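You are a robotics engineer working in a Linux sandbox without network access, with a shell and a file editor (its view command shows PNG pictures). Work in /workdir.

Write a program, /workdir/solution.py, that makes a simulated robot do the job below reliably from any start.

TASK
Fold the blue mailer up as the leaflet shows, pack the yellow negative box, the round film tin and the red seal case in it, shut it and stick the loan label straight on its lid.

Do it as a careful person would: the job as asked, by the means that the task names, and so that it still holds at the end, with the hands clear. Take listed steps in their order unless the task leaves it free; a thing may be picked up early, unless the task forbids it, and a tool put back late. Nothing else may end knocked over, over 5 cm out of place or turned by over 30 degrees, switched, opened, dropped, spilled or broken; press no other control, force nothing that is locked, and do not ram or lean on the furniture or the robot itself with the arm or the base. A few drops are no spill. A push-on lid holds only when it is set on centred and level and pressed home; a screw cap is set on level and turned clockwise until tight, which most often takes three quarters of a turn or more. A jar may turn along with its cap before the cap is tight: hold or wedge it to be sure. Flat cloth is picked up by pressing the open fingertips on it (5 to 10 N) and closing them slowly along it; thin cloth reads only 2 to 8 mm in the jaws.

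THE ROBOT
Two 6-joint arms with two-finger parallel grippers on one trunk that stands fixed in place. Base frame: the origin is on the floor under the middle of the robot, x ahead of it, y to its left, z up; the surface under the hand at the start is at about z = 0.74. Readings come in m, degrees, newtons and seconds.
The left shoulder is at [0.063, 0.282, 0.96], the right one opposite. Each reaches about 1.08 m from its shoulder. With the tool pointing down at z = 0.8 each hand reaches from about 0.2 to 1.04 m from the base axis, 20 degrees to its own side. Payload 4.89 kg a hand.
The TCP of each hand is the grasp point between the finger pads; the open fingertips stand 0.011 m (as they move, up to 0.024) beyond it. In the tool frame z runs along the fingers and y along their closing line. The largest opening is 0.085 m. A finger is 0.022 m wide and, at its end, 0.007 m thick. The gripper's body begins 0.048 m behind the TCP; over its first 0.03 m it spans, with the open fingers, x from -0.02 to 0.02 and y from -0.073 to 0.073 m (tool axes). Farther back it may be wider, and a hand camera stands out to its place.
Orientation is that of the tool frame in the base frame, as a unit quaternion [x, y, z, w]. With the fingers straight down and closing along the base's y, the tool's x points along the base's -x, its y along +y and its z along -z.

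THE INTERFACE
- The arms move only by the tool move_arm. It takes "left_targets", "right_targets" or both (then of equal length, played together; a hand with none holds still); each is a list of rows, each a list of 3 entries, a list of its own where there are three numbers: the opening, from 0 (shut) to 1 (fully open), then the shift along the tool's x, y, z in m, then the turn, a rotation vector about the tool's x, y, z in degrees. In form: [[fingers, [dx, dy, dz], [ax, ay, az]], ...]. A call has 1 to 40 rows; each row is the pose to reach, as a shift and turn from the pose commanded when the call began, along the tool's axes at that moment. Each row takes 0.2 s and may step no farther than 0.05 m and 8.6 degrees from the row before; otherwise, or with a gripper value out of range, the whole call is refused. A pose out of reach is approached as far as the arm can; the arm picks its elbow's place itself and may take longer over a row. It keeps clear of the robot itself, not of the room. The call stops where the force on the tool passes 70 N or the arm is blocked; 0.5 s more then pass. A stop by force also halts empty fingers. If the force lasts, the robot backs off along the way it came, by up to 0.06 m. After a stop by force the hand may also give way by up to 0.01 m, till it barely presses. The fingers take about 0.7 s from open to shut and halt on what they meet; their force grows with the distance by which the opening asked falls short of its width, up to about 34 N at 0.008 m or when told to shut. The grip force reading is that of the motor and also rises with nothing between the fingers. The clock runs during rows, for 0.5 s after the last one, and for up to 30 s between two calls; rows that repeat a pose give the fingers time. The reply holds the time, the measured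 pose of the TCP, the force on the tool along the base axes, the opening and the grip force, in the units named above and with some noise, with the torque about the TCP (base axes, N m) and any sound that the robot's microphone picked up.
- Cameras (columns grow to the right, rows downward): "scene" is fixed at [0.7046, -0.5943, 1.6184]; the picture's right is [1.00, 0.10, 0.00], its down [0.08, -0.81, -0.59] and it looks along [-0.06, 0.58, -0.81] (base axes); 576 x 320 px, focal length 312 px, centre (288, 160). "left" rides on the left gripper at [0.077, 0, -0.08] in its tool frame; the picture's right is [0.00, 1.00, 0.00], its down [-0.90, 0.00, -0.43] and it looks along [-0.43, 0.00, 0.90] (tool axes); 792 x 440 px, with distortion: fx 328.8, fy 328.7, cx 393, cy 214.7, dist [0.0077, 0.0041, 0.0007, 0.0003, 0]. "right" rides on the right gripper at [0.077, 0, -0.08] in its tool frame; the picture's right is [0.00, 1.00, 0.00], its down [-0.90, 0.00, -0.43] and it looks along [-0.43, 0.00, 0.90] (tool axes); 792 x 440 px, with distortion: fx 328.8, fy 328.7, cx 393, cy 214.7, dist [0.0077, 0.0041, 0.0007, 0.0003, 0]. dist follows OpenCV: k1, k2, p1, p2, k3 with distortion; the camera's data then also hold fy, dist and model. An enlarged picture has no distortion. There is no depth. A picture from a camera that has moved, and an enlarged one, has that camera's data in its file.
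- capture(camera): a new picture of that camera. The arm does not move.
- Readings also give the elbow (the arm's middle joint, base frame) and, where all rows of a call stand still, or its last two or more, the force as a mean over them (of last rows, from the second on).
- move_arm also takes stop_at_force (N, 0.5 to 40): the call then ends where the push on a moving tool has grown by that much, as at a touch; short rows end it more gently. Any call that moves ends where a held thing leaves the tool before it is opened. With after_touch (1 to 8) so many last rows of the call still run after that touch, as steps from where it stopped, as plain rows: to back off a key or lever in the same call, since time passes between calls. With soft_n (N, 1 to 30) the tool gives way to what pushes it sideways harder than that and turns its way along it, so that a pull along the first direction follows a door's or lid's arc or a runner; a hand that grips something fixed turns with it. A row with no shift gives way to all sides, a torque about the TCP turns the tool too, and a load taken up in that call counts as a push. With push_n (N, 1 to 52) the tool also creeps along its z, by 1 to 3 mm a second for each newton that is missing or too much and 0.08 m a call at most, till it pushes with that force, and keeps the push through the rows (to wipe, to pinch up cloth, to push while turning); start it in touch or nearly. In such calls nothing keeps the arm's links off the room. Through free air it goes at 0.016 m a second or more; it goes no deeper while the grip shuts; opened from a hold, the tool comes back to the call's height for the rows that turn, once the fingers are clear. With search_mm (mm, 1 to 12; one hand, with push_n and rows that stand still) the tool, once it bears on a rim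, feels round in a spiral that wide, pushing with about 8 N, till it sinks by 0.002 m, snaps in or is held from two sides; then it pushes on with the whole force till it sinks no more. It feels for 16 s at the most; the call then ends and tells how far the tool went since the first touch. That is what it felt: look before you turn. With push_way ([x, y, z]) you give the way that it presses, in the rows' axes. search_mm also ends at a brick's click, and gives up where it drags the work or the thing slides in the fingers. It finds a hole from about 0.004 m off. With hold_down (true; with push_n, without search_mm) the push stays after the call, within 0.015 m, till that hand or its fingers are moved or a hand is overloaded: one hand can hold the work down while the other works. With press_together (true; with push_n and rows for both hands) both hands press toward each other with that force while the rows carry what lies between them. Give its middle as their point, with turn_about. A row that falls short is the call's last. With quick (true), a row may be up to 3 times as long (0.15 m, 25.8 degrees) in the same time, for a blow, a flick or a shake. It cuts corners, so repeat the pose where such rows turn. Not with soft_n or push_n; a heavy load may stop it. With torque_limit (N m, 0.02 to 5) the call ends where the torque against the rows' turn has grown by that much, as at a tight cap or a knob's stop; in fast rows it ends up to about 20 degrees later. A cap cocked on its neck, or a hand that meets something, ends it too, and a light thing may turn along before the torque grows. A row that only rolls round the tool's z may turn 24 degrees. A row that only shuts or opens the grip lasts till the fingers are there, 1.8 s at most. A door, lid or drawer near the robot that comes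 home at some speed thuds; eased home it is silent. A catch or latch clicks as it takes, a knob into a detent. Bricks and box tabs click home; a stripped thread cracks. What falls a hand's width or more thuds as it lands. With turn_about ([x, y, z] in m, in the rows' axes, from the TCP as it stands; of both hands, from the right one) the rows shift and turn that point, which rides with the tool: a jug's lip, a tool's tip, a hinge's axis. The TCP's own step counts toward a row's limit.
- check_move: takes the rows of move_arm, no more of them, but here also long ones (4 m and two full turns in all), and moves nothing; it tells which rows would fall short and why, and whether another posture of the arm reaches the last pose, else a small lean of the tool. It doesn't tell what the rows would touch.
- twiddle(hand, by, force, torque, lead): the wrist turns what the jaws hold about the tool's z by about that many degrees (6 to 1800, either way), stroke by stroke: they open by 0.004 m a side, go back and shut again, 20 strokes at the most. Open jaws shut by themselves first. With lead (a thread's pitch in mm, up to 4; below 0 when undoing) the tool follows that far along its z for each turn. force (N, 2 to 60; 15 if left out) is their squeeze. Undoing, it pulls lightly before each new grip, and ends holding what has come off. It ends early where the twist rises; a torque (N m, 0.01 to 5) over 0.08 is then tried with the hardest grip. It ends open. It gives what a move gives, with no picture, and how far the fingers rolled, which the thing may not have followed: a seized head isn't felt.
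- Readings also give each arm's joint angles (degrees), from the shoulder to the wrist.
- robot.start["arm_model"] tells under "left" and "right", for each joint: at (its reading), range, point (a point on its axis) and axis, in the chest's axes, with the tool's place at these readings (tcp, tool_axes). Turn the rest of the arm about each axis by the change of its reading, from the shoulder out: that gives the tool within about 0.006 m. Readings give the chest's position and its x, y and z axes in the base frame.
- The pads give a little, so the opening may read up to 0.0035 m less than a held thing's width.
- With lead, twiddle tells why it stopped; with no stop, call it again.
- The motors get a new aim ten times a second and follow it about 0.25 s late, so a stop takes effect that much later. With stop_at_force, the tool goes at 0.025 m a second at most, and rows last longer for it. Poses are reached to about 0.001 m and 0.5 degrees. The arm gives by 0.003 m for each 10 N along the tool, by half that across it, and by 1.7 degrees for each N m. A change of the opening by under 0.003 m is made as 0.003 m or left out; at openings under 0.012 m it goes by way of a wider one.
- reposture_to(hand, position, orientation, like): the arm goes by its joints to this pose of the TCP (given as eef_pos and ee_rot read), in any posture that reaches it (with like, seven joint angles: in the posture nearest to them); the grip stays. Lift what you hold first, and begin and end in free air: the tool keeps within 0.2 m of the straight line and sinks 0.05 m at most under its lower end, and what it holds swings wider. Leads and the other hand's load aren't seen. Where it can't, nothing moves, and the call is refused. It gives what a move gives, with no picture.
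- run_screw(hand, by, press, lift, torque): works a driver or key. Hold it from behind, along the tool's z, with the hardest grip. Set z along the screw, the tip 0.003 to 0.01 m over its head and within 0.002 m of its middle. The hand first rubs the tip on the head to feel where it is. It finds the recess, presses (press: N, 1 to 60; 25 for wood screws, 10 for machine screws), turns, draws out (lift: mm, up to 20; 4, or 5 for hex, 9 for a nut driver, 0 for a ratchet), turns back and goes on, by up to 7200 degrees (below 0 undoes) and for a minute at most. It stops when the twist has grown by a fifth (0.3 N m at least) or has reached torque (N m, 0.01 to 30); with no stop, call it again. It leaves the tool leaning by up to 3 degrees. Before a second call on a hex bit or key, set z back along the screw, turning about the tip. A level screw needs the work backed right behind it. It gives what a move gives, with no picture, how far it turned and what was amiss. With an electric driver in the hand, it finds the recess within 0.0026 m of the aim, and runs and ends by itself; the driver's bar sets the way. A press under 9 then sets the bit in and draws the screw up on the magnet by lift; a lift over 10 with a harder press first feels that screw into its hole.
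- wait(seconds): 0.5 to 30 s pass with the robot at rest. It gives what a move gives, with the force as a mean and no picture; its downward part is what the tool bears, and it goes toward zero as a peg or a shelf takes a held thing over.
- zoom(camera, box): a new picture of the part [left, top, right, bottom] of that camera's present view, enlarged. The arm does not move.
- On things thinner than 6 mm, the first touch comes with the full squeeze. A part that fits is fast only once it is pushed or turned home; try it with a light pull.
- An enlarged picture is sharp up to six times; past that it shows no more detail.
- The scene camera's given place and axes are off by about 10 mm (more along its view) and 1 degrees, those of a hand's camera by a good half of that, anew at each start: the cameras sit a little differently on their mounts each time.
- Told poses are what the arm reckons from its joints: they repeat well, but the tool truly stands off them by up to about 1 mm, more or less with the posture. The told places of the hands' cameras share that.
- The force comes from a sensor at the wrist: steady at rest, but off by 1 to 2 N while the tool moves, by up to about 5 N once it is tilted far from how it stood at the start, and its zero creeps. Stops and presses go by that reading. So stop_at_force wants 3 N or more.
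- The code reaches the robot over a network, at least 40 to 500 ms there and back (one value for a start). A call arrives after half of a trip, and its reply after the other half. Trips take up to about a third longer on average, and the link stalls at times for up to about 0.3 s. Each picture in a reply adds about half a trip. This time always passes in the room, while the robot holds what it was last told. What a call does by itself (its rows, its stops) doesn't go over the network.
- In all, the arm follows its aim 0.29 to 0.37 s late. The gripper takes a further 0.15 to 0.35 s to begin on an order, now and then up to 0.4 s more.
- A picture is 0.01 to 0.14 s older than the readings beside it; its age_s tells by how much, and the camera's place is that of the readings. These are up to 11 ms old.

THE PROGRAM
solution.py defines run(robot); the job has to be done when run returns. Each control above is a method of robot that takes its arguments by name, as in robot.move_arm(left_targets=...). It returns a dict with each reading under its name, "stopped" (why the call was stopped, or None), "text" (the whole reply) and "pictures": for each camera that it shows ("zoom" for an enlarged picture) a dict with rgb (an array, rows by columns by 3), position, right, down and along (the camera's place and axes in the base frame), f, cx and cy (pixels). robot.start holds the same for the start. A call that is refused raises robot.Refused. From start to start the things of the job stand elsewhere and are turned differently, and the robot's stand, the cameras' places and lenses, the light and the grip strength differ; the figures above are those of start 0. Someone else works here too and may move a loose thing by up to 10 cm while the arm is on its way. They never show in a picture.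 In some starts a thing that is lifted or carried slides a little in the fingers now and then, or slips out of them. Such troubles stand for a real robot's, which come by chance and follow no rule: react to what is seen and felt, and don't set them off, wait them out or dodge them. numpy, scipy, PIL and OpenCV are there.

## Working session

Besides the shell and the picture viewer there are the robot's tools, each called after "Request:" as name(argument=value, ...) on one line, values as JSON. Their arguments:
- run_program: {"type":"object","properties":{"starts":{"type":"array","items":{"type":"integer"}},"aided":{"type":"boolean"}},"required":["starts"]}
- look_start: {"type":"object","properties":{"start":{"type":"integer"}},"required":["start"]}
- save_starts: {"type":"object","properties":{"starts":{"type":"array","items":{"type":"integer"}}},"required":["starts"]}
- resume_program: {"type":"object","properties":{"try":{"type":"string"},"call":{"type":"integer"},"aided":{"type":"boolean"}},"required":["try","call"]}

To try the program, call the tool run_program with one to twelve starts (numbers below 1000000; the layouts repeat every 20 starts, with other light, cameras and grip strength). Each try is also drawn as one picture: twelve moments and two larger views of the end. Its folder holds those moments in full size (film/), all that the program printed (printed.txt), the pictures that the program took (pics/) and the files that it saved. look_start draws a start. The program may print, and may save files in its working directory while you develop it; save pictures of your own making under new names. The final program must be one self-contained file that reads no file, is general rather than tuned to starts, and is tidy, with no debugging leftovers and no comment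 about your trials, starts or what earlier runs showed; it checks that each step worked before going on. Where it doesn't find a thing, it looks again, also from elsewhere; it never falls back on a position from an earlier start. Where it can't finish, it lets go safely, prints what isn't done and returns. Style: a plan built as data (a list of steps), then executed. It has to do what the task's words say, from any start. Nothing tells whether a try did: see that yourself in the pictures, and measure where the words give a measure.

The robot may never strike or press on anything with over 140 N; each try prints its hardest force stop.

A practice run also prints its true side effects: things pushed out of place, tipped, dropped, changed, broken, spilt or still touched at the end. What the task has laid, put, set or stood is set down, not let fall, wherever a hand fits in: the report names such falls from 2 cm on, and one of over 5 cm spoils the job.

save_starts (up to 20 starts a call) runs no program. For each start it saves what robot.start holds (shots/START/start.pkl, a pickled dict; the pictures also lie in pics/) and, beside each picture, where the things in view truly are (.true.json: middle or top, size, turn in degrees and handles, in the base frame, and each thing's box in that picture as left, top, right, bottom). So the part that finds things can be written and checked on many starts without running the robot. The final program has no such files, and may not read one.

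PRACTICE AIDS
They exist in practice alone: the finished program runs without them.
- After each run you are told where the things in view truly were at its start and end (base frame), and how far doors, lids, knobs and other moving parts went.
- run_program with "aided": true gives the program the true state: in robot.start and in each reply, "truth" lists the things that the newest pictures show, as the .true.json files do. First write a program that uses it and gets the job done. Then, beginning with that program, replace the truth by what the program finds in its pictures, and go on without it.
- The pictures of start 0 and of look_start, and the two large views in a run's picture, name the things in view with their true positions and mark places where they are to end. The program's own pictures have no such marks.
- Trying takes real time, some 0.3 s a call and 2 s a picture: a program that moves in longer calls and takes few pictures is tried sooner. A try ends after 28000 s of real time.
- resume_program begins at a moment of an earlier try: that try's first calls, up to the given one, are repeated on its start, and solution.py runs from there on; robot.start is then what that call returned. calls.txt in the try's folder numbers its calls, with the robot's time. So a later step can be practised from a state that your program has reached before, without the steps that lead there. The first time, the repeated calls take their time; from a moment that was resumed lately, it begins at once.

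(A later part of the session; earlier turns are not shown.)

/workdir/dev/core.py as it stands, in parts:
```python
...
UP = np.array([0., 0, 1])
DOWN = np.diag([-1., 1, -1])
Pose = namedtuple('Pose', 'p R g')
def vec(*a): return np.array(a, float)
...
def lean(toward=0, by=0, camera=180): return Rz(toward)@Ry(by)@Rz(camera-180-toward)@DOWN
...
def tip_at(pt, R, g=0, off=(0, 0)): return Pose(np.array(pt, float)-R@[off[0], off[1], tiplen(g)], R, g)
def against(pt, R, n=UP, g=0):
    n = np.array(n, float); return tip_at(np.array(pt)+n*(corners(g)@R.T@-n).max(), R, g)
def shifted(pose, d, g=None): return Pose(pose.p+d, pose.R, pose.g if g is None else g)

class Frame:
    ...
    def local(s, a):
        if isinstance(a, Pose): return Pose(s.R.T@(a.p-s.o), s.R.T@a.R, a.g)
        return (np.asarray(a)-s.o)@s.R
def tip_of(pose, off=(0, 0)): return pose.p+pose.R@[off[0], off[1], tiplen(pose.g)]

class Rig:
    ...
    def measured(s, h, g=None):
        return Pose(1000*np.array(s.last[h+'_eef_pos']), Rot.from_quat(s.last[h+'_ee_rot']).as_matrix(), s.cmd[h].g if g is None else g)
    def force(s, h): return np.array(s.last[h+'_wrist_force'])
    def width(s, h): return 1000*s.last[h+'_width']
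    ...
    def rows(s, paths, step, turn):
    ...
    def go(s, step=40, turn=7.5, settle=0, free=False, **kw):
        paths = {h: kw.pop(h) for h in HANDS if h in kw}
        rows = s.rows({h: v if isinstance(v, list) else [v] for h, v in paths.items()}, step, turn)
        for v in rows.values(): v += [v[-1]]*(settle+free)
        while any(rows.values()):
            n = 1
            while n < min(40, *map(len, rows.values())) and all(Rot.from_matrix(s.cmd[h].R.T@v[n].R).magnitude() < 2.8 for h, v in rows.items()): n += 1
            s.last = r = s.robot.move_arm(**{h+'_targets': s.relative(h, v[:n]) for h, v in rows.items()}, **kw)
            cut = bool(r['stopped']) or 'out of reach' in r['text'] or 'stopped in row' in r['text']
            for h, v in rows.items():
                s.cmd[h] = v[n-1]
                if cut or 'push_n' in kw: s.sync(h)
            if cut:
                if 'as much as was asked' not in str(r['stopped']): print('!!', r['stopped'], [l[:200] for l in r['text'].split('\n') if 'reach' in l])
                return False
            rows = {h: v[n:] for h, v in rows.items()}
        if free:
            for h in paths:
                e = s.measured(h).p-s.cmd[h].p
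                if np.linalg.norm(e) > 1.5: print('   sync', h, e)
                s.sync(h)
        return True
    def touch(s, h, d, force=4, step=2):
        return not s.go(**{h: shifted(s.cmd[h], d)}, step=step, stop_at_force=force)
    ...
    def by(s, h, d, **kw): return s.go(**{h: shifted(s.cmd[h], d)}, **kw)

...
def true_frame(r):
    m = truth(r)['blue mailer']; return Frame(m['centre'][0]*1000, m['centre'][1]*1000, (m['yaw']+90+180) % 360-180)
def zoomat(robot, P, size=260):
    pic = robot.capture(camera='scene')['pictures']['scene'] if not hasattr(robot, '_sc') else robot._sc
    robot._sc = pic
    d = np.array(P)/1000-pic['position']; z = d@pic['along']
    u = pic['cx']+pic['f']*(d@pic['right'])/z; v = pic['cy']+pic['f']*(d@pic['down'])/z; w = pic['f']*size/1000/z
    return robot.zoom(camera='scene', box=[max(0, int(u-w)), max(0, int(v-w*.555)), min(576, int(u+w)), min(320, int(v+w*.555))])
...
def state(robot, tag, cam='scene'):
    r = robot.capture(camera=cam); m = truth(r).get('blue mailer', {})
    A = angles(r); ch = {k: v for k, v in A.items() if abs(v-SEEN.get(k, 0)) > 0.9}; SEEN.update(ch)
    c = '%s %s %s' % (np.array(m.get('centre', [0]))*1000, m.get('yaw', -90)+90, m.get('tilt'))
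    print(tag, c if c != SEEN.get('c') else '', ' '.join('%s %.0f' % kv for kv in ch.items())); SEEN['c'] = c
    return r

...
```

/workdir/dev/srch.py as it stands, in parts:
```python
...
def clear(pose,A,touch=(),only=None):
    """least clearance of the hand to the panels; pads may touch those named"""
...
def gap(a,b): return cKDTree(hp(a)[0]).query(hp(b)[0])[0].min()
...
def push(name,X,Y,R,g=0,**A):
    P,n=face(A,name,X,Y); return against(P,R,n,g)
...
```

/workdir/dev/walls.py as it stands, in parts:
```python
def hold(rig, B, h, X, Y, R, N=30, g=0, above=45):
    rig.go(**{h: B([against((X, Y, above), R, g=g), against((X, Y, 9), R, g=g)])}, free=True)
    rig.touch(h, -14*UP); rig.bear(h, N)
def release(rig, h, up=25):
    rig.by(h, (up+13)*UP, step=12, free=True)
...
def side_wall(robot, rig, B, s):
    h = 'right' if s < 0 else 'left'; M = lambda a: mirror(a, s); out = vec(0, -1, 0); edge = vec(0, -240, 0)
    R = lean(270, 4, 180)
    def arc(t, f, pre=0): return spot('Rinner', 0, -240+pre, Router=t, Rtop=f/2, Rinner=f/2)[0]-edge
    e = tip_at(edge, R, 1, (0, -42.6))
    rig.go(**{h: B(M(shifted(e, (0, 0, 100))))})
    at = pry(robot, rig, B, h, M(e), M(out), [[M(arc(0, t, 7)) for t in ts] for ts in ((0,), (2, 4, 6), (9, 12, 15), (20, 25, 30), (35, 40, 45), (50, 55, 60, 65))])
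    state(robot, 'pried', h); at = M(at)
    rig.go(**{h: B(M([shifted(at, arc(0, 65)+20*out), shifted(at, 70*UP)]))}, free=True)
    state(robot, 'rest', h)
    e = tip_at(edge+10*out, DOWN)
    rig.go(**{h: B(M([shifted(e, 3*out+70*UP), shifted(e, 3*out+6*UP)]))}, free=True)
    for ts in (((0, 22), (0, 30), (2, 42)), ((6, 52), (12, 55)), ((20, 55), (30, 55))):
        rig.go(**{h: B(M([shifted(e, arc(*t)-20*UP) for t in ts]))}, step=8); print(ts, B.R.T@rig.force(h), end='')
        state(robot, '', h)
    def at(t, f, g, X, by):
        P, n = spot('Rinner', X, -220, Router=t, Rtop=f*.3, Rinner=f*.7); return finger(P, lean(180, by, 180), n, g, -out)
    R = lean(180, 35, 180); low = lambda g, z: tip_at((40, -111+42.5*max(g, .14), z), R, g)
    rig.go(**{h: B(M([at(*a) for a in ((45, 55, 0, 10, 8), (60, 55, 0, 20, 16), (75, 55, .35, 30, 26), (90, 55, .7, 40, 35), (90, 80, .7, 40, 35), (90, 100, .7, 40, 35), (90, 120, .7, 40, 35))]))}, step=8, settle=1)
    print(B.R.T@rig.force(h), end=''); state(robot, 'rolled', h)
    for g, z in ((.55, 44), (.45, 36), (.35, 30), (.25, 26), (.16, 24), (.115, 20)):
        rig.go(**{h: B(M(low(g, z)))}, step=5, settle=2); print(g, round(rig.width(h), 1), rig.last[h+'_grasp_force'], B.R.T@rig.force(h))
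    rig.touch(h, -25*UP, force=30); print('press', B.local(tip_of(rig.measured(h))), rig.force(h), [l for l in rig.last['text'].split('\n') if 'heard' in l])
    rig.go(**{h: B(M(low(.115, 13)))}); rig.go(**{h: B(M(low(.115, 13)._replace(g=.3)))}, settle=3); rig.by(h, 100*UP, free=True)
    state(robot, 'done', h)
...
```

Request:
resume_program(try="021_start6", call=321, aided=true)

```text
start 6: the program ran to its end; ended at 435 s after 46 calls; force stops 0; side effects: none; picture: runs/022_start6/film.png
truly, at the start (base frame, m): blue mailer middle [0.654, -0.052, 0.741], turned -94.0 degrees; yellow negative box middle [0.72, 0.295, 0.753], turned -90.0 degrees; blue mailer inside top [0.658, -0.052, 0.743], turned -94.0 degrees; round film tin middle [0.639, 0.295, 0.753], turned -90.0 degrees; red seal case middle [0.558, 0.295, 0.753], turned -90.0 degrees; loan label middle [0.679, -0.428, 0.815], turned -93.0 degrees; blue mailer right outer wall middle [0.645, -0.191, 0.741], turned to 0.0 degrees (shut 90.0, open 0.0); blue mailer right wall top middle [0.642, -0.226, 0.741], turned to 0.0 degrees (shut 90.0, open 0.0); blue mailer right back ear middle [0.737, -0.19, 0.741], turned to 0.0 degrees (shut 90.0, open 0.0); blue mailer right inner wall middle [0.64, -0.26, 0.741], turned to 0.0 degrees (shut 90.0, open 0.0); blue mailer right front ear middle [0.554, -0.178, 0.741], turned to -0.0 degrees (shut 90.0, open 0.0); pine loan tray middle [0.64, 0.295, 0.745], turned -90.0 degrees; blue mailer back wall middle [0.747, -0.058, 0.741], turned to 0.0 degrees (shut 90.0, open 0.0); blue mailer front wall middle [0.561, -0.046, 0.741], turned to 0.0 degrees (shut 90.0, open 0.0); blue mailer right lid wing middle [0.831, -0.184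, 0.741], turned to 0.0 degrees (shut 90.0, open 0.0); blue mailer lid middle [0.838, -0.064, 0.741], turned to 0.0 degrees (shut 90.0, open 0.0)
truly, at the end (base frame, m): blue mailer middle [0.633, -0.053, 0.741], turned -95.0 degrees; yellow negative box middle [0.72, 0.295, 0.753], turned -90.0 degrees; blue mailer inside top [0.637, -0.053, 0.743], turned -95.0 degrees; round film tin middle [0.639, 0.295, 0.753], turned -90.0 degrees; loan label middle [0.679, -0.428, 0.815], turned -93.0 degrees; blue mailer right wall top middle [0.62, -0.201, 0.794], turned to 30.0 degrees (shut 90.0, open 0.0); blue mailer right inner wall middle [0.623, -0.172, 0.809], turned to 76.9 degrees (shut 90.0, open 0.0); blue mailer right lid wing middle [0.687, -0.179, 0.865], turned to 0.0 degrees (shut 90.0, open 0.0); pine loan tray middle [0.64, 0.295, 0.745], turned -90.0 degrees; blue mailer left lid wing middle [0.708, 0.061, 0.865], turned to -0.5 degrees (shut 90.0, open 0.0); blue mailer left wall top middle [0.642, 0.052, 0.804], turned to 91.1 degrees (shut 90.0, open 0.0); blue mailer right outer wall middle [0.622, -0.181, 0.766], turned to 51.6 degrees (shut 90.0, open 0.0); blue mailer left front ear middle [0.607, 0.055, 0.773], turned to 89.5 degrees (shut 90.0, open 0.0); blue mailer right front ear middle [0.589, -0.156, 0.773], turned to 88.1 degrees (shut 90.0, open 0.0); blue mailer left outer wall middle [0.642, 0.055, 0.773], turned to 89.6 degrees (shut 90.0, open 0.0); blue mailer left inner wall middle [0.641, 0.048, 0.773], turned to 88.2 degrees (shut 90.0, open 0.0)
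truly, parts that move: blue mailer right outer wall turns from 90 (shut) to 0 (open) degrees: 0 at the start, 0 to 90.5 on the way, 51.6 at the end; blue mailer right wall top turns from 90 (shut) to 0 (open) degrees: 0 at the start, 0 to 59.3 on the way, 30 at the end; blue mailer right back ear turns from 90 (shut) to 0 (open) degrees: 0 at the start, 0 to 90.2 on the way, 87.3 at the end; blue mailer right inner wall turns from 90 (shut) to 0 (open) degrees: 0 at the start, 0 to 140.2 on the way, 76.9 at the end; blue mailer right front ear turns from 90 (shut) to 0 (open) degrees: -0 at the start, -0 to 90.2 on the way, 88.1 at the end; blue mailer back wall turns from 90 (shut) to 0 (open) degrees: 0 at the start, 0 to 88.2 on the way, 88.2 at the end; blue mailer front wall turns from 90 (shut) to 0 (open) degrees: 0 at the start, 0 to 88.2 on the way, 88.2 at the end; blue mailer right lid wing turns from 90 (shut) to 0 (open) degrees: 0 at the start, 0 to 0 on the way, 0 at the end
left done [629. -54. 741.] -3.0 0 back 88 front 88 Lbear 90 Lfear 90 Linner 88 Louter 90 Ltop 91 Rbear 87 Rfear 88
pry True True z 0.6 edge err [0.6 2.4 0.1] F [ 2.  -1.   0.5]
    [  0.2 -15.2   0.4]    [  1.  -15.5  -0.4]    [  1.6 -12.4   0.9]    [ 1.3 -9.9  2. ]    [ 1.6 -7.   2.9]    [ 3.4 -3.5  1.7]
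pried [633. -52. 741.] -5.0 0 Rinner 53 Rtop 13
rest  Rinner 23 Rtop 0
((0, 22), (0, 30), (2, 42)) [-0.1 -1.3  0.2]  Rinner 37 Router 1 Rtop 6
((6, 52), (12, 55)) [ 0.6 -2.   0.6]  Rinner 48 Router 10 Rtop 10
((20, 55), (30, 55)) [-0.3 -1.8  0.5]  Rinner 52 Router 25 Rtop 12
[ 2.8 -0.2  2.5]rolled  Rbear 90 Rfear 90 Rinner 106 Router 90
0.55 47.2 0.6 [4.3 0.1 1.7]
0.45 37.2 0.9 [3.1 0.7 1.7]
0.35 30.0 1.8 [2.9 2.4 3.4]
0.25 22.0 3.1 [3.  5.8 4.2]
0.16 14.8 6.0 [3.8 7.7 0.9]
0.115 10.8 3.6 [1.  3.4 5.4]
!! stopped in row 4 (right hand): the held thing left the tool; the commanded pose is now the measured one []
press [  40.3 -104.    18.6] [2.  2.  2.4] []
done [633. -53. 741.] -5.0 0 Rbear 87 Rinner 77 Rtop 30
end  Rfear 88 Router 52
```

```bash
cd /workdir; python3 - <<'E'
s=open('dev/core.py').read()
s=s.replace("""            if cut:
                if 'as much""","""            if cut and 'left the tool' in str(r['stopped']):
                k = int(str(r['stopped']).split('row ')[1].split()[0]); rows = s.rows({h: v[k-1:] for h, v in rows.items()}, step, turn); continue
            if cut:
                if 'as much""")
open('dev/core.py','w').write(s)
E
grep -n "" runs/022_start6/calls.txt | sed -n '352,368p' | cut -d: -f2 | tr '\n' ';'; cat dev/core.py dev/walls.py - > solution.py <<'E'
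def run(robot):
    rig = Rig(robot); h = 'right'; s = -1; M = lambda a: a
    rig.cmd['left'] = shifted(rig.cmd['left'], -13*UP); rig.cmd[h] = rig.cmd[h]._replace(g=.115)
    B = true_frame(state(robot, 'pinch', h))
    R = lean(180, 35, 180); low = lambda g, z: tip_at((40, -111+42.5*max(g, .14), z), R, g)
    rig.touch(h, -25*UP, force=30); print('press', B.local(tip_of(rig.measured(h))), rig.force(h), [l for l in rig.last['text'].split('\n') if 'heard' in l])
    rig.go(**{h: B(M(low(.115, 13)))}); rig.go(**{h: B(M(low(.115, 13)._replace(g=.3)))}, settle=3); rig.by(h, 100*UP, free=True)
    state(robot, 'done', h)
    release(rig, 'left', 110)
    rig.go(left=B(tip_at((-60, 260, 160), DOWN, 1.)), right=B(tip_at((-60, -260, 160), DOWN, 1.)))
    B = true_frame(state(robot, 'end')); zoomat(robot, B.o+[0, 0, 80], 230)
E
```

```text
352 414.0 s move_arm;353 415.5 s move_arm;354 417.0 s move_arm;355 418.5 s move_arm;356 419.7 s move_arm;357 421.6 s move_arm;358 423.1 s move_arm;359 424.0 s move_arm;360 426.7 s move_arm;361 428.2 s move_arm;362 428.3 s capture;363 431.4 s move_arm;364 434.7 s move_arm;365 434.8 s capture;366 435.1 s capture;367 435.1 s zoom;
```

Request:
resume_program(try="022_start6", call=357, aided=true)

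```text
start 6: the program ran to its end; ended at 438 s after 12 calls; force stops 0; side effects: none; picture: runs/023_start6/film.png
truly, at the start (base frame, m): blue mailer middle [0.654, -0.052, 0.741], turned -94.0 degrees; yellow negative box middle [0.72, 0.295, 0.753], turned -90.0 degrees; blue mailer inside top [0.658, -0.052, 0.743], turned -94.0 degrees; round film tin middle [0.639, 0.295, 0.753], turned -90.0 degrees; red seal case middle [0.558, 0.295, 0.753], turned -90.0 degrees; loan label middle [0.679, -0.428, 0.815], turned -93.0 degrees; blue mailer right outer wall middle [0.645, -0.191, 0.741], turned to 0.0 degrees (shut 90.0, open 0.0); blue mailer right wall top middle [0.642, -0.226, 0.741], turned to 0.0 degrees (shut 90.0, open 0.0); blue mailer right back ear middle [0.737, -0.19, 0.741], turned to 0.0 degrees (shut 90.0, open 0.0); blue mailer right inner wall middle [0.64, -0.26, 0.741], turned to 0.0 degrees (shut 90.0, open 0.0); blue mailer right front ear middle [0.554, -0.178, 0.741], turned to -0.0 degrees (shut 90.0, open 0.0); pine loan tray middle [0.64, 0.295, 0.745], turned -90.0 degrees; blue mailer back wall middle [0.747, -0.058, 0.741], turned to 0.0 degrees (shut 90.0, open 0.0); blue mailer front wall middle [0.561, -0.046, 0.741], turned to 0.0 degrees (shut 90.0, open 0.0); blue mailer right lid wing middle [0.831, -0.184, 0.741], turned to 0.0 degrees (shut 90.0, open 0.0); blue mailer lid middle [0.838, -0.064, 0.741], turned to 0.0 degrees (shut 90.0, open 0.0)
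truly, at the end (base frame, m): blue mailer middle [0.633, -0.053, 0.741], turned -95.0 degrees; yellow negative box middle [0.72, 0.295, 0.753], turned -90.0 degrees; blue mailer inside top [0.637, -0.053, 0.743], turned -95.0 degrees; loan label middle [0.679, -0.428, 0.815], turned -93.0 degrees; blue mailer right wall top middle [0.621, -0.2, 0.794], turned to 31.9 degrees (shut 90.0, open 0.0); blue mailer right inner wall middle [0.623, -0.171, 0.808], turned to 76.9 degrees (shut 90.0, open 0.0); blue mailer left lid wing middle [0.708, 0.062, 0.865], turned to -0.5 degrees (shut 90.0, open 0.0); pine loan tray middle [0.64, 0.295, 0.745], turned -90.0 degrees; blue mailer right lid wing middle [0.688, -0.178, 0.865], turned to 0.0 degrees (shut 90.0, open 0.0); blue mailer left wall top middle [0.642, 0.052, 0.804], turned to 91.1 degrees (shut 90.0, open 0.0); blue mailer right outer wall middle [0.622, -0.181, 0.766], turned to 51.7 degrees (shut 90.0, open 0.0); blue mailer right front ear middle [0.589, -0.156, 0.773], turned to 88.1 degrees (shut 90.0, open 0.0); blue mailer left front ear middle [0.607, 0.055, 0.773], turned to 89.5 degrees (shut 90.0, open 0.0); blue mailer left outer wall middle [0.642, 0.055, 0.773], turned to 89.5 degrees (shut 90.0, open 0.0); blue mailer left inner wall middle [0.641, 0.048, 0.773], turned to 88.2 degrees (shut 90.0, open 0.0); blue mailer left back ear middle [0.677, 0.049, 0.773], turned to 89.5 degrees (shut 90.0, open 0.0)
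truly, parts that move: blue mailer right outer wall turns from 90 (shut) to 0 (open) degrees: 0 at the start, 0 to 90.5 on the way, 51.7 at the end; blue mailer right wall top turns from 90 (shut) to 0 (open) degrees: 0 at the start, 0 to 60.5 on the way, 31.9 at the end; blue mailer right back ear turns from 90 (shut) to 0 (open) degrees: 0 at the start, 0 to 90.2 on the way, 90 at the end; blue mailer right inner wall turns from 90 (shut) to 0 (open) degrees: 0 at the start, 0 to 140.2 on the way, 76.9 at the end; blue mailer right front ear turns from 90 (shut) to 0 (open) degrees: -0 at the start, -0 to 90.2 on the way, 88.1 at the end; blue mailer back wall turns from 90 (shut) to 0 (open) degrees: 0 at the start, 0 to 88.2 on the way, 88.2 at the end; blue mailer front wall turns from 90 (shut) to 0 (open) degrees: 0 at the start, 0 to 88.2 on the way, 88.2 at the end; blue mailer right lid wing turns from 90 (shut) to 0 (open) degrees: 0 at the start, 0 to 0 on the way, 0 at the end
pinch [633. -53. 741.] -5.0 0 back 88 front 88 Lfear 90 Linner 88 Louter 90 Ltop 91 Rfear 90 Rinner 122 Router 90 Rtop 57
press [  40.3 -103.7   17. ] [1.8 2.4 3.2] []
   sync right [ 1.9 -0.6  0.1]
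done  Lbear 90 Rinner 77 Router 52 Rtop 32
end  Rfear 88
```

```bash
cd /workdir; tail -12 runs/023_start6/calls.txt | tr '\n' ';'; cat dev/core.py dev/walls.py - > solution.py <<'E'
def run(robot):
    rig = Rig(robot); h = 'right'; s = -1; M = lambda a: a
    rig.cmd['left'] = shifted(rig.cmd['left'], -13*UP); rig.cmd[h] = rig.cmd[h]._replace(g=.115)
    B = true_frame(state(robot, 'pinch', h))
    R = lean(180, 35, 180); low = lambda g, z: tip_at((40, -111+42.5*max(g, .14), z), R, g)
    for i in range(6):
        rig.touch(h, -25*UP, force=max(3, 30-rig.force(h)[2])); print('press', B.local(tip_of(rig.measured(h))), rig.force(h), rig.width(h), rig.last['stopped'], [l for l in rig.last['text'].split('\n') if 'heard' in l])
        if rig.force(h)[2] > 20: break
    print(rig.last['text'][:300])
    rig.go(**{h: B(M(low(.115, 13)))}); rig.go(**{h: B(M(low(.115, 13)._replace(g=.3)))}, settle=3); rig.by(h, 100*UP, free=True)
    state(robot, 'done', h)
    release(rig, 'left', 110)
    rig.go(left=B(tip_at((-60, 260, 160), DOWN, 1.)), right=B(tip_at((-60, -260, 160), DOWN, 1.)))
    B = true_frame(state(robot, 'end')); zoomat(robot, B.o+[0, 0, 80], 230)
E
```

```text
358 421.7 s capture;359 423.3 s move_arm;360 426.0 s move_arm;361 426.9 s move_arm;362 429.6 s move_arm;363 431.1 s move_arm;364 431.2 s capture;365 434.3 s move_arm;366 437.6 s move_arm;367 437.6 s capture;368 437.7 s capture;369 437.8 s zoom;
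```

Request:
resume_program(try="022_start6", call=357, aided=true)

```text
start 6: the program ran to its end; ended at 449 s after 17 calls; force stops 0; side effects: none; picture: runs/024_start6/film.png
truly, at the start (base frame, m): blue mailer middle [0.654, -0.052, 0.741], turned -94.0 degrees; yellow negative box middle [0.72, 0.295, 0.753], turned -90.0 degrees; blue mailer inside top [0.658, -0.052, 0.743], turned -94.0 degrees; round film tin middle [0.639, 0.295, 0.753], turned -90.0 degrees; red seal case middle [0.558, 0.295, 0.753], turned -90.0 degrees; loan label middle [0.679, -0.428, 0.815], turned -93.0 degrees; blue mailer right outer wall middle [0.645, -0.191, 0.741], turned to 0.0 degrees (shut 90.0, open 0.0); blue mailer right wall top middle [0.642, -0.226, 0.741], turned to 0.0 degrees (shut 90.0, open 0.0); blue mailer right back ear middle [0.737, -0.19, 0.741], turned to 0.0 degrees (shut 90.0, open 0.0); blue mailer right inner wall middle [0.64, -0.26, 0.741], turned to 0.0 degrees (shut 90.0, open 0.0); blue mailer right front ear middle [0.554, -0.178, 0.741], turned to -0.0 degrees (shut 90.0, open 0.0); pine loan tray middle [0.64, 0.295, 0.745], turned -90.0 degrees; blue mailer back wall middle [0.747, -0.058, 0.741], turned to 0.0 degrees (shut 90.0, open 0.0); blue mailer front wall middle [0.561, -0.046, 0.741], turned to 0.0 degrees (shut 90.0, open 0.0); blue mailer right lid wing middle [0.831, -0.184, 0.741], turned to 0.0 degrees (shut 90.0, open 0.0); blue mailer lid middle [0.838, -0.064, 0.741], turned to 0.0 degrees (shut 90.0, open 0.0)
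truly, at the end (base frame, m): blue mailer middle [0.633, -0.053, 0.741], turned -95.0 degrees; blue mailer inside top [0.637, -0.053, 0.743], turned -95.0 degrees; loan label middle [0.679, -0.428, 0.815], turned -93.0 degrees; blue mailer right wall top middle [0.621, -0.2, 0.795], turned to 33.4 degrees (shut 90.0, open 0.0); blue mailer right inner wall middle [0.623, -0.171, 0.807], turned to 76.9 degrees (shut 90.0, open 0.0); pine loan tray middle [0.64, 0.295, 0.745], turned -90.0 degrees; blue mailer right lid wing middle [0.688, -0.178, 0.865], turned to 0.0 degrees (shut 90.0, open 0.0); blue mailer left wall top middle [0.642, 0.052, 0.804], turned to 91.1 degrees (shut 90.0, open 0.0); blue mailer right outer wall middle [0.623, -0.181, 0.766], turned to 51.8 degrees (shut 90.0, open 0.0); blue mailer right front ear middle [0.589, -0.156, 0.773], turned to 88.1 degrees (shut 90.0, open 0.0); blue mailer left outer wall middle [0.642, 0.055, 0.773], turned to 89.6 degrees (shut 90.0, open 0.0); blue mailer left inner wall middle [0.641, 0.048, 0.773], turned to 88.2 degrees (shut 90.0, open 0.0); blue mailer left back ear middle [0.676, 0.049, 0.773], turned to 89.5 degrees (shut 90.0, open 0.0); label feeder middle [0.716, -0.43, 0.777], turned -93.0 degrees; blue mailer lid middle [0.698, -0.058, 0.864], turned to 0.5 degrees (shut 90.0, open 0.0); blue mailer front wall middle [0.571, -0.048, 0.773], turned to 88.2 degrees (shut 90.0, open 0.0)
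truly, parts that move: blue mailer right outer wall turns from 90 (shut) to 0 (open) degrees: 0 at the start, 0 to 90.4 on the way, 51.8 at the end; blue mailer right wall top turns from 90 (shut) to 0 (open) degrees: 0 at the start, 0 to 61 on the way, 33.4 at the end; blue mailer right back ear turns from 90 (shut) to 0 (open) degrees: 0 at the start, 0 to 0 on the way, 0 at the end; blue mailer right inner wall turns from 90 (shut) to 0 (open) degrees: 0 at the start, 0 to 121.7 on the way, 76.9 at the end; blue mailer right front ear turns from 90 (shut) to 0 (open) degrees: -0 at the start, -0 to 90 on the way, 88.1 at the end; blue mailer back wall turns from 90 (shut) to 0 (open) degrees: 0 at the start, 0 to 88.2 on the way, 88.2 at the end; blue mailer front wall turns from 90 (shut) to 0 (open) degrees: 0 at the start, 0 to 88.2 on the way, 88.2 at the end; blue mailer right lid wing turns from 90 (shut) to 0 (open) degrees: 0 at the start, 0 to 0 on the way, 0 at the end
pinch [633. -53. 741.] -5.0 0 back 88 front 88 Louter 90 Ltop 91 Rfear 90 Rinner 122 Router 90 Rtop 57 flap 26
press [  40.1 -103.6   19.1] [1.7 3.2 2. ] 9.6 stopped in row 9 (right hand): the force on the tool changed by as much as was asked; the commanded pose now lies on the row's line, as far along as the tool got []
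press [  40.2 -103.7   18.8] [5.  1.3 1.5] 9.6 stopped in row 8 (right hand): the force on the tool changed by as much as was asked; the commanded pose now lies on the row's line, as far along as the tool got []
press [  40.3 -103.8   17.3] [ 5.3 -1.8 -0.4] 9.6 stopped in row 9 (right hand): the force on the tool changed by as much as was asked; the commanded pose now lies on the row's line, as far along as the tool got []
press [  40.3 -103.8   16.9] [ 3.8 -3.2  2.3] 9.6 stopped in row 10 (right hand): the force on the tool changed by as much as was asked; the commanded pose now lies on the row's line, as far along as the tool got []
press [  40.3 -103.8   16.9] [6.2 0.1 0.9] 9.6 stopped in row 9 (right hand): the force on the tool changed by as much as was asked; the commanded pose now lies on the row's line, as far along as the tool got []
press [  40.3 -103.8   16.8] [ 4.6 -0.1  3. ] 9.6 stopped in row 9 (right hand): the force on the tool changed by as much as was asked; the commanded pose now lies on the row's line, as far along as the tool got []
clock: 437.4
left_eef_pos: [0.6255, 0.0103, 0.7674]
left_ee_rot: [0.715, 0.677, -0.126, 0.121]
left_wrist_force: [-4.1, 2.5, 29.3]
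left_still pressing with: 30
left_moment: [0.11, 0.11, 0.0]
left_width: 0.0
left_grasp_force: 12.7
left_joint angles: [18.1, 41.7, 0.0, 96.6, 143.9, 70.7, -74.1]
left_el
done  Lbear 90 Linner 88 Rinner 77 Router 52 Rtop 33
   sync left [-0.9 -1.3 -0.7]
end  Rfear 88
```

```bash
cd /workdir; sed -i 's/low = lambda g, z: tip_at((40, /low = lambda g, z: tip_at((18, /; s/((45, 55, 0, 10, 8), (60, 55, 0, 20, 16), (75, 55, .35, 30, 26), (90, 55, .7, 40, 35), (90, 80, .7, 40, 35), (90, 100, .7, 40, 35), (90, 120, .7, 40, 35))/((45, 55, 0, 4, 8), (60, 55, 0, 9, 16), (75, 55, .35, 14, 26), (90, 55, .7, 18, 35), (90, 80, .7, 18, 35), (90, 100, .7, 18, 35), (90, 120, .7, 18, 35))/; s/force=30); print/force=35); print/' dev/walls.py
cat dev/core.py dev/walls.py - > solution.py <<'E'
def run(robot):
    rig = Rig(robot); h = 'right'; s = -1; M = lambda a: a
    rig.cmd['left'] = shifted(rig.cmd['left'], -13*UP); rig.cmd[h] = rig.cmd[h]._replace(g=.115)
    B = true_frame(state(robot, 'pinch', h))
    R = lean(180, 35, 180); low = lambda g, z: tip_at((18, -111+42.5*max(g, .14), z), R, g)
    rig.go(right=B(low(.115, 22)), step=5)
    rig.touch(h, -28*UP, force=35); print('press', B.local(tip_of(rig.measured(h))), rig.force(h), rig.width(h), rig.last['stopped'][:20], [l for l in rig.last['text'].split('\n') if 'heard' in l])
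    rig.go(**{h: B(M(low(.115, 13)))}); rig.go(**{h: B(M(low(.115, 13)._replace(g=.3)))}, settle=3); rig.by(h, 100*UP, free=True)
    state(robot, 'done', h)
    release(rig, 'left', 110)
    rig.go(left=B(tip_at((-60, 260, 160), DOWN, 1.)), right=B(tip_at((-60, -260, 160), DOWN, 1.)))
    B = true_frame(state(robot, 'end')); zoomat(robot, B.o+[0, 0, 80], 230)
E
```

```text
(no output)
```

Request:
resume_program(try="022_start6", call=357, aided=true)

```text
start 6: the program ran to its end; ended at 439 s after 13 calls; force stops 0; side effects: none; picture: runs/025_start6/film.png
truly, at the start (base frame, m): blue mailer middle [0.654, -0.052, 0.741], turned -94.0 degrees; yellow negative box middle [0.72, 0.295, 0.753], turned -90.0 degrees; blue mailer inside top [0.658, -0.052, 0.743], turned -94.0 degrees; round film tin middle [0.639, 0.295, 0.753], turned -90.0 degrees; red seal case middle [0.558, 0.295, 0.753], turned -90.0 degrees; loan label middle [0.679, -0.428, 0.815], turned -93.0 degrees; blue mailer right outer wall middle [0.645, -0.191, 0.741], turned to 0.0 degrees (shut 90.0, open 0.0); blue mailer right wall top middle [0.642, -0.226, 0.741], turned to 0.0 degrees (shut 90.0, open 0.0); blue mailer right back ear middle [0.737, -0.19, 0.741], turned to 0.0 degrees (shut 90.0, open 0.0); blue mailer right inner wall middle [0.64, -0.26, 0.741], turned to 0.0 degrees (shut 90.0, open 0.0); blue mailer right front ear middle [0.554, -0.178, 0.741], turned to -0.0 degrees (shut 90.0, open 0.0); pine loan tray middle [0.64, 0.295, 0.745], turned -90.0 degrees; blue mailer back wall middle [0.747, -0.058, 0.741], turned to 0.0 degrees (shut 90.0, open 0.0); blue mailer front wall middle [0.561, -0.046, 0.741], turned to 0.0 degrees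 (shut 90.0, open 0.0); blue mailer right lid wing middle [0.831, -0.184, 0.741], turned to 0.0 degrees (shut 90.0, open 0.0); blue mailer lid middle [0.838, -0.064, 0.741], turned to 0.0 degrees (shut 90.0, open 0.0)
truly, at the end (base frame, m): blue mailer middle [0.627, -0.054, 0.741], turned -99.0 degrees; blue mailer inside top [0.631, -0.055, 0.743], turned -99.0 degrees; loan label middle [0.679, -0.428, 0.815], turned -93.0 degrees; blue mailer right wall top middle [0.605, -0.2, 0.795], turned to 33.6 degrees (shut 90.0, open 0.0); blue mailer right lid wing middle [0.673, -0.183, 0.865], turned to 0.0 degrees (shut 90.0, open 0.0); blue mailer right inner wall middle [0.609, -0.171, 0.807], turned to 76.9 degrees (shut 90.0, open 0.0); pine loan tray middle [0.64, 0.295, 0.745], turned -90.0 degrees; blue mailer left wall top middle [0.643, 0.05, 0.804], turned to 91.1 degrees (shut 90.0, open 0.0); blue mailer right outer wall middle [0.608, -0.18, 0.766], turned to 51.7 degrees (shut 90.0, open 0.0); blue mailer right front ear middle [0.576, -0.153, 0.773], turned to 88.1 degrees (shut 90.0, open 0.0); blue mailer left outer wall middle [0.644, 0.053, 0.773], turned to 89.6 degrees (shut 90.0, open 0.0); blue mailer left inner wall middle [0.642, 0.046, 0.773], turned to 88.2 degrees (shut 90.0, open 0.0); blue mailer left back ear middle [0.678, 0.045, 0.773], turned to 89.5 degrees (shut 90.0, open 0.0); label feeder middle [0.716, -0.43, 0.777], turned -93.0 degrees; blue mailer lid middle [0.691, -0.064, 0.864], turned to 0.5 degrees (shut 90.0, open 0.0); blue mailer front wall middle [0.565, -0.045, 0.773], turned to 88.2 degrees (shut 90.0, open 0.0)
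truly, parts that move: blue mailer right outer wall turns from 90 (shut) to 0 (open) degrees: 0 at the start, 0 to 90.4 on the way, 51.7 at the end; blue mailer right wall top turns from 90 (shut) to 0 (open) degrees: 0 at the start, 0 to 60.5 on the way, 33.6 at the end; blue mailer right back ear turns from 90 (shut) to 0 (open) degrees: 0 at the start, 0 to 0 on the way, 0 at the end; blue mailer right inner wall turns from 90 (shut) to 0 (open) degrees: 0 at the start, 0 to 121.7 on the way, 76.9 at the end; blue mailer right front ear turns from 90 (shut) to 0 (open) degrees: -0 at the start, -0 to 90 on the way, 88.1 at the end; blue mailer back wall turns from 90 (shut) to 0 (open) degrees: 0 at the start, 0 to 88.2 on the way, 88.2 at the end; blue mailer front wall turns from 90 (shut) to 0 (open) degrees: 0 at the start, 0 to 88.2 on the way, 88.2 at the end; blue mailer right lid wing turns from 90 (shut) to 0 (open) degrees: 0 at the start, 0 to 0 on the way, 0 at the end
pinch [633. -53. 741.] -5.0 0 back 88 front 88 Louter 90 Ltop 91 Rfear 90 Rinner 122 Router 90 Rtop 57 flap 26
press [  21.3 -108.1   17.3] [3.1 1.3 1.3] 10.0 stopped in row 12 (r []
done [627. -54. 741.] -9.0 0 Lbear 90 Linner 88 Rinner 77 Router 52 Rtop 34
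end  Rfear 88
```

```bash
cd /workdir; python3 - <<'E'
s=open('dev/walls.py').read()
i=s.index("    rig.touch(h, -25*UP, force=35)"); j=s.index("    rig.go(**{h: B(M(low(.115, 13)))})")
s=s[:i]+'''    for z in (14, 9, 6, 3, 0, -3, -6):
        rig.go(**{h: B(M(low(g, z)))}, step=2, settle=1); print(z, round(rig.width(h), 1), B.R.T@rig.force(h), B.local(tip_of(rig.measured(h))), 'click' in rig.last['text'], end=''); state(robot, '', 'left' if s < 0 else 'right')
        if 'click' in rig.last['text']: break
'''+s[j:]
s=s.replace("tip_at((18,","tip_at((15,").replace(", 18, 35)",", 15, 35)")
s=s.replace("state(robot, 'rolled', h)","""B = true_frame(state(robot, 'rolled', h))
    o = 'left' if s < 0 else 'right'; release(rig, o, 90); rig.go(**{o: B(M(Pose(vec(-20, 70, 100), lean(90, 35, 100), 1.)))})""")
open('dev/walls.py','w').write(s)
E
cat dev/core.py dev/walls.py - > solution.py <<'E'
def run(robot):
    rig = Rig(robot)
    B = true_frame(state(robot, 'left done', 'right'))
    rig.by('left', 110*UP); rig.go(right=B(tip_at((-20, -200, 140), DOWN, 1.)))
    R = lean(90, 20, 90)
    rig.go(left=B(against((-8, 55, 130), R)))
    hold(rig, B, 'left', -8, 55, R, above=80)
    side_wall(robot, rig, B, -1)
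    rig.go(left=B(tip_at((-60, 260, 160), DOWN, 1.)), right=B(tip_at((-60, -260, 160), DOWN, 1.)))
    B = true_frame(state(robot, 'end')); zoomat(robot, B.o+[0, 0, 80], 230)
E
```

```text
(no output)
```

Request:
resume_program(try="021_start6", call=321, aided=true)

```text
start 6: the program ran to its end; ended at 443 s after 53 calls; force stops 0; side effects: none; picture: runs/026_start6/film.png
truly, at the start (base frame, m): blue mailer middle [0.654, -0.052, 0.741], turned -94.0 degrees; yellow negative box middle [0.72, 0.295, 0.753], turned -90.0 degrees; blue mailer inside top [0.658, -0.052, 0.743], turned -94.0 degrees; round film tin middle [0.639, 0.295, 0.753], turned -90.0 degrees; red seal case middle [0.558, 0.295, 0.753], turned -90.0 degrees; loan label middle [0.679, -0.428, 0.815], turned -93.0 degrees; blue mailer right outer wall middle [0.645, -0.191, 0.741], turned to 0.0 degrees (shut 90.0, open 0.0); blue mailer right wall top middle [0.642, -0.226, 0.741], turned to 0.0 degrees (shut 90.0, open 0.0); blue mailer right back ear middle [0.737, -0.19, 0.741], turned to 0.0 degrees (shut 90.0, open 0.0); blue mailer right inner wall middle [0.64, -0.26, 0.741], turned to 0.0 degrees (shut 90.0, open 0.0); blue mailer right front ear middle [0.554, -0.178, 0.741], turned to -0.0 degrees (shut 90.0, open 0.0); pine loan tray middle [0.64, 0.295, 0.745], turned -90.0 degrees; blue mailer back wall middle [0.747, -0.058, 0.741], turned to 0.0 degrees (shut 90.0, open 0.0); blue mailer front wall middle [0.561, -0.046, 0.741], turned to 0.0 degrees (shut 90.0, open 0.0); blue mailer right lid wing middle [0.831, -0.184, 0.741], turned to 0.0 degrees (shut 90.0, open 0.0); blue mailer lid middle [0.838, -0.064, 0.741], turned to 0.0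 degrees (shut 90.0, open 0.0)
truly, at the end (base frame, m): blue mailer middle [0.63, -0.053, 0.741], turned -92.0 degrees; blue mailer inside top [0.634, -0.053, 0.743], turned -92.0 degrees; loan label middle [0.679, -0.428, 0.815], turned -93.0 degrees; blue mailer left lid wing middle [0.698, 0.065, 0.865], turned to -0.5 degrees (shut 90.0, open 0.0); blue mailer right lid wing middle [0.688, -0.176, 0.865], turned to 0.0 degrees (shut 90.0, open 0.0); pine loan tray middle [0.64, 0.295, 0.745], turned -90.0 degrees; blue mailer left wall top middle [0.634, 0.052, 0.804], turned to 91.1 degrees (shut 90.0, open 0.0); blue mailer right wall top middle [0.625, -0.158, 0.805], turned to 79.0 degrees (shut 90.0, open 0.0); blue mailer right front ear middle [0.591, -0.156, 0.772], turned to 89.6 degrees (shut 90.0, open 0.0); blue mailer left outer wall middle [0.634, 0.056, 0.773], turned to 89.6 degrees (shut 90.0, open 0.0); blue mailer right outer wall middle [0.625, -0.161, 0.773], turned to 89.7 degrees (shut 90.0, open 0.0); blue mailer left inner wall middle [0.634, 0.049, 0.773], turned to 88.3 degrees (shut 90.0, open 0.0); blue mailer right inner wall middle [0.626, -0.154, 0.775], turned to 100.2 degrees (shut 90.0, open 0.0); blue mailer left back ear middle [0.669, 0.051, 0.772], turned to 89.5 degrees (shut 90.0, open 0.0); blue mailer right back ear middle [0.66, -0.159, 0.772], turned to 89.6 degrees (shut 90.0, open 0.0); label feeder middle [0.716, -0.43, 0.777], turned -93.0 degrees
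truly, parts that move: blue mailer right outer wall turns from 90 (shut) to 0 (open) degrees: 0 at the start, 0 to 90.5 on the way, 89.7 at the end; blue mailer right wall top turns from 90 (shut) to 0 (open) degrees: 0 at the start, 0 to 80.2 on the way, 79 at the end; blue mailer right back ear turns from 90 (shut) to 0 (open) degrees: 0 at the start, 0 to 90 on the way, 89.6 at the end; blue mailer right inner wall turns from 90 (shut) to 0 (open) degrees: 0 at the start, 0 to 140.5 on the way, 100.2 at the end; blue mailer right front ear turns from 90 (shut) to 0 (open) degrees: -0 at the start, -0 to 90.2 on the way, 89.6 at the end; blue mailer back wall turns from 90 (shut) to 0 (open) degrees: 0 at the start, 0 to 88 on the way, 88 at the end; blue mailer front wall turns from 90 (shut) to 0 (open) degrees: 0 at the start, 0 to 89.2 on the way, 89.2 at the end; blue mailer right lid wing turns from 90 (shut) to 0 (open) degrees: 0 at the start, 0 to 0 on the way, 0 at the end
left done [629. -54. 741.] -3.0 0 back 88 front 88 Lbear 90 Lfear 90 Linner 88 Louter 90 Ltop 91 Rbear 87 Rfear 88
pry True True z 0.4 edge err [0.5 2.5 0.4] F [ 1.  -1.6 -0.5]
    [  0.4 -14.7  -0.6]    [  0.3 -13.6   0.1]    [  0.3 -12.3   1.1]    [  2.5 -10.3   3. ]    [ 0.9 -6.5  2.7]    [ 2.1 -3.1  1.9]
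pried [633. -52. 741.] -4.0 0 Rinner 53 Rtop 14
rest  Rinner 23 Rtop 0
((0, 22), (0, 30), (2, 42)) [-1.4 -1.9  0.2]  Rinner 36 Router 1 Rtop 6
((6, 52), (12, 55)) [ 0.7 -1.6  0.1]  Rinner 47 Router 10 Rtop 10
((20, 55), (30, 55)) [ 0.3 -2.   0.1]  Rinner 50 Router 25 Rtop 12
[ 2.9 -0.1  2.4]rolled  Rfear 90 Rinner 105 Router 90
0.55 47.2 0.5 [ 3.3 -0.8  0.9]
0.45 37.2 0.6 [3.3 0.6 1.7]
0.35 29.2 1.2 [1.6 0.8 3.8]
0.25 22.8 5.2 [2.9 0.6 4.8]
0.16 17.6 12.8 [ 3.  -0.5  4.5]
0.115 11.6 6.3 [ 1.5 -3.4  8. ]
14 10.8 [ 1.8 -2.   6.5] [  15.8 -106.1   17.1] False [632. -55. 741.] -3.0 0 Rbear 90 Rinner 121 Rtop 57
9 10.0 [ 3.4 -3.2 15.5] [  15.4 -105.5   14.8] False [630. -53. 742.] -2.0 0 Rinner 111 Rtop 69
6 10.0 [ 2.1 -4.  20.3] [  15.6 -105.3   13.8] True  front 89 Rinner 100 Rtop 80
done [630. -53. 741.] -2.0 0 Rtop 79
end
```

```bash
cd /workdir
cat > /tmp/t.py <<'E'
import sys; sys.path.insert(0,'/workdir/dev')
from srch import *
A0=dict(back=88,lid=1,flap=26,front=88,Rfear=90,Lfear=90,Rbear=90,Lbear=90,Router=90,Rtop=90,Rinner=90,Louter=90,Ltop=90,Linner=90)
only=['lid','flap','Rwing','Lwing','Router','front','back']
for w in (-15,30,60,90,120,150,170):
  best=[]
  for tw in (180,210,240,270,300):
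    for by in (15,30,45):
      for cam in range(120,331,30):
          R=lean(tw,by,cam); B=dict(A0,Rwing=max(0,min(w,155)))
          p=push('Rwing',195,-97.3-42,R,**dict(A0,Rwing=w)); c=clear(p,B,touch=('Rwing',),only=only)
          best.append((round(float(c[0])),c[1],tw,by,cam))
  best.sort(reverse=True); print(w,[b for b in best if b[3]<=30][:6],[b for b in best if b[3]>30][:2])
# holder
p1=push('Rwing',195,-139,lean(210,30,210),**dict(A0,Rwing=165)); p2=push('Rwing',195,-139,lean(240,30,240),**dict(A0,Rwing=90))
best=[]
for X,Y in((-25,35),(-10,45),(-25,45)):
 for tw in (90,110,130,150):
  for by in (15,25,35):
   for cam in range(60,271,30):
    p=against((X,Y,20),lean(tw,by,cam),(0,0,1))
    c=min(clear(p,dict(A0,Lwing=w),only=['lid','flap','Lwing','Linner','front']) for w in (0,88)); g=min(gap(p,p1),gap(p,p2))
    best.append((round(float(min(c[0],g/2))),round(float(c[0])),c[1],round(g),X,Y,tw,by,cam))
best.sort(reverse=True); print(*best[:10],sep='\n')
E
time python3 /tmp/t.py
```

```text
-15 [(20, 'Rwing', 300, 30, 270), (20, 'Rwing', 300, 30, 180), (19, 'Rwing', 300, 30, 330), (19, 'Rwing', 300, 30, 300), (19, 'Rwing', 300, 30, 240), (19, 'Rwing', 300, 30, 150)] [(25, 'Rwing', 300, 45, 180), (24, 'Rwing', 300, 45, 270)]
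30 [(18, 'Rwing', 300, 30, 330), (18, 'Rwing', 300, 30, 300), (18, 'Rwing', 300, 30, 240), (18, 'Rwing', 300, 30, 210), (18, 'Rwing', 300, 30, 180), (18, 'Rwing', 300, 30, 150)] [(23, 'Rwing', 300, 45, 330), (23, 'Rwing', 300, 45, 150)]
60 [(19, 'lid', 300, 30, 180), (18, 'Rwing', 300, 30, 330), (18, 'Rwing', 300, 30, 270), (18, 'Rwing', 300, 30, 150), (18, 'Rwing', 270, 30, 330), (18, 'Rwing', 270, 30, 300)] [(24, 'Rwing', 300, 45, 330), (24, 'Rwing', 300, 45, 270)]
90 [(19, 'Rwing', 240, 30, 330), (19, 'Rwing', 240, 30, 150), (18, 'Rwing', 270, 30, 240), (18, 'Rwing', 240, 30, 300), (18, 'Rwing', 240, 30, 270), (18, 'Rwing', 240, 30, 240)] [(25, 'Rwing', 270, 45, 330), (25, 'Rwing', 270, 45, 150)]
120 [(18, 'Rwing', 240, 30, 210), (18, 'Rwing', 210, 30, 240), (18, 'Rwing', 210, 30, 210), (18, 'Rwing', 210, 30, 180), (17, 'Rwing', 240, 30, 240), (16, 'Rwing', 240, 30, 180)] [(24, 'Rwing', 240, 45, 270), (24, 'Rwing', 240, 45, 240)]
150 [(18, 'flap', 180, 30, 210), (18, 'Rwing', 210, 30, 180), (18, 'Rwing', 180, 30, 180), (17, 'Rwing', 210, 30, 210), (13, 'flap', 240, 30, 180), (12, 'flap', 180, 15, 180)] [(22, 'flap', 180, 45, 240), (21, 'lid', 180, 45, 180)]
170 [(8, 'lid', 180, 30, 180), (7, 'lid', 210, 30, 210), (7, 'lid', 210, 30, 180), (5, 'flap', 180, 30, 210), (2, 'flap', 180, 15, 180), (1, 'flap', 240, 30, 180)] [(8, 'lid', 210, 45, 330), (8, 'lid', 180, 45, 330)]
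(11, 11, 'Linner', 66, -25, 35, 130, 15, 180)
(10, 10, 'front', 59, -25, 35, 150, 15, 180)
(9, 9, 'Linner', 68, -25, 45, 150, 15, 180)
(9, 9, 'Linner', 63, -10, 45, 150, 15, 180)
(7, 7, 'front', 63, -25, 35, 110, 15, 150)
(7, 7, 'Lwing', 69, -25, 35, 110, 15, 180)
(5, 5, 'front', 59, -10, 45, 130, 15, 90)
(5, 5, 'front', 18, -10, 45, 130, 15, 270)
(5, 5, 'Lwing', 68, -25, 35, 90, 15, 180)
(5, 5, 'Lwing', 63, -10, 45, 150, 15, 210)
real	0m21.331s
user	0m20.938s
sys	0m0.249s
```

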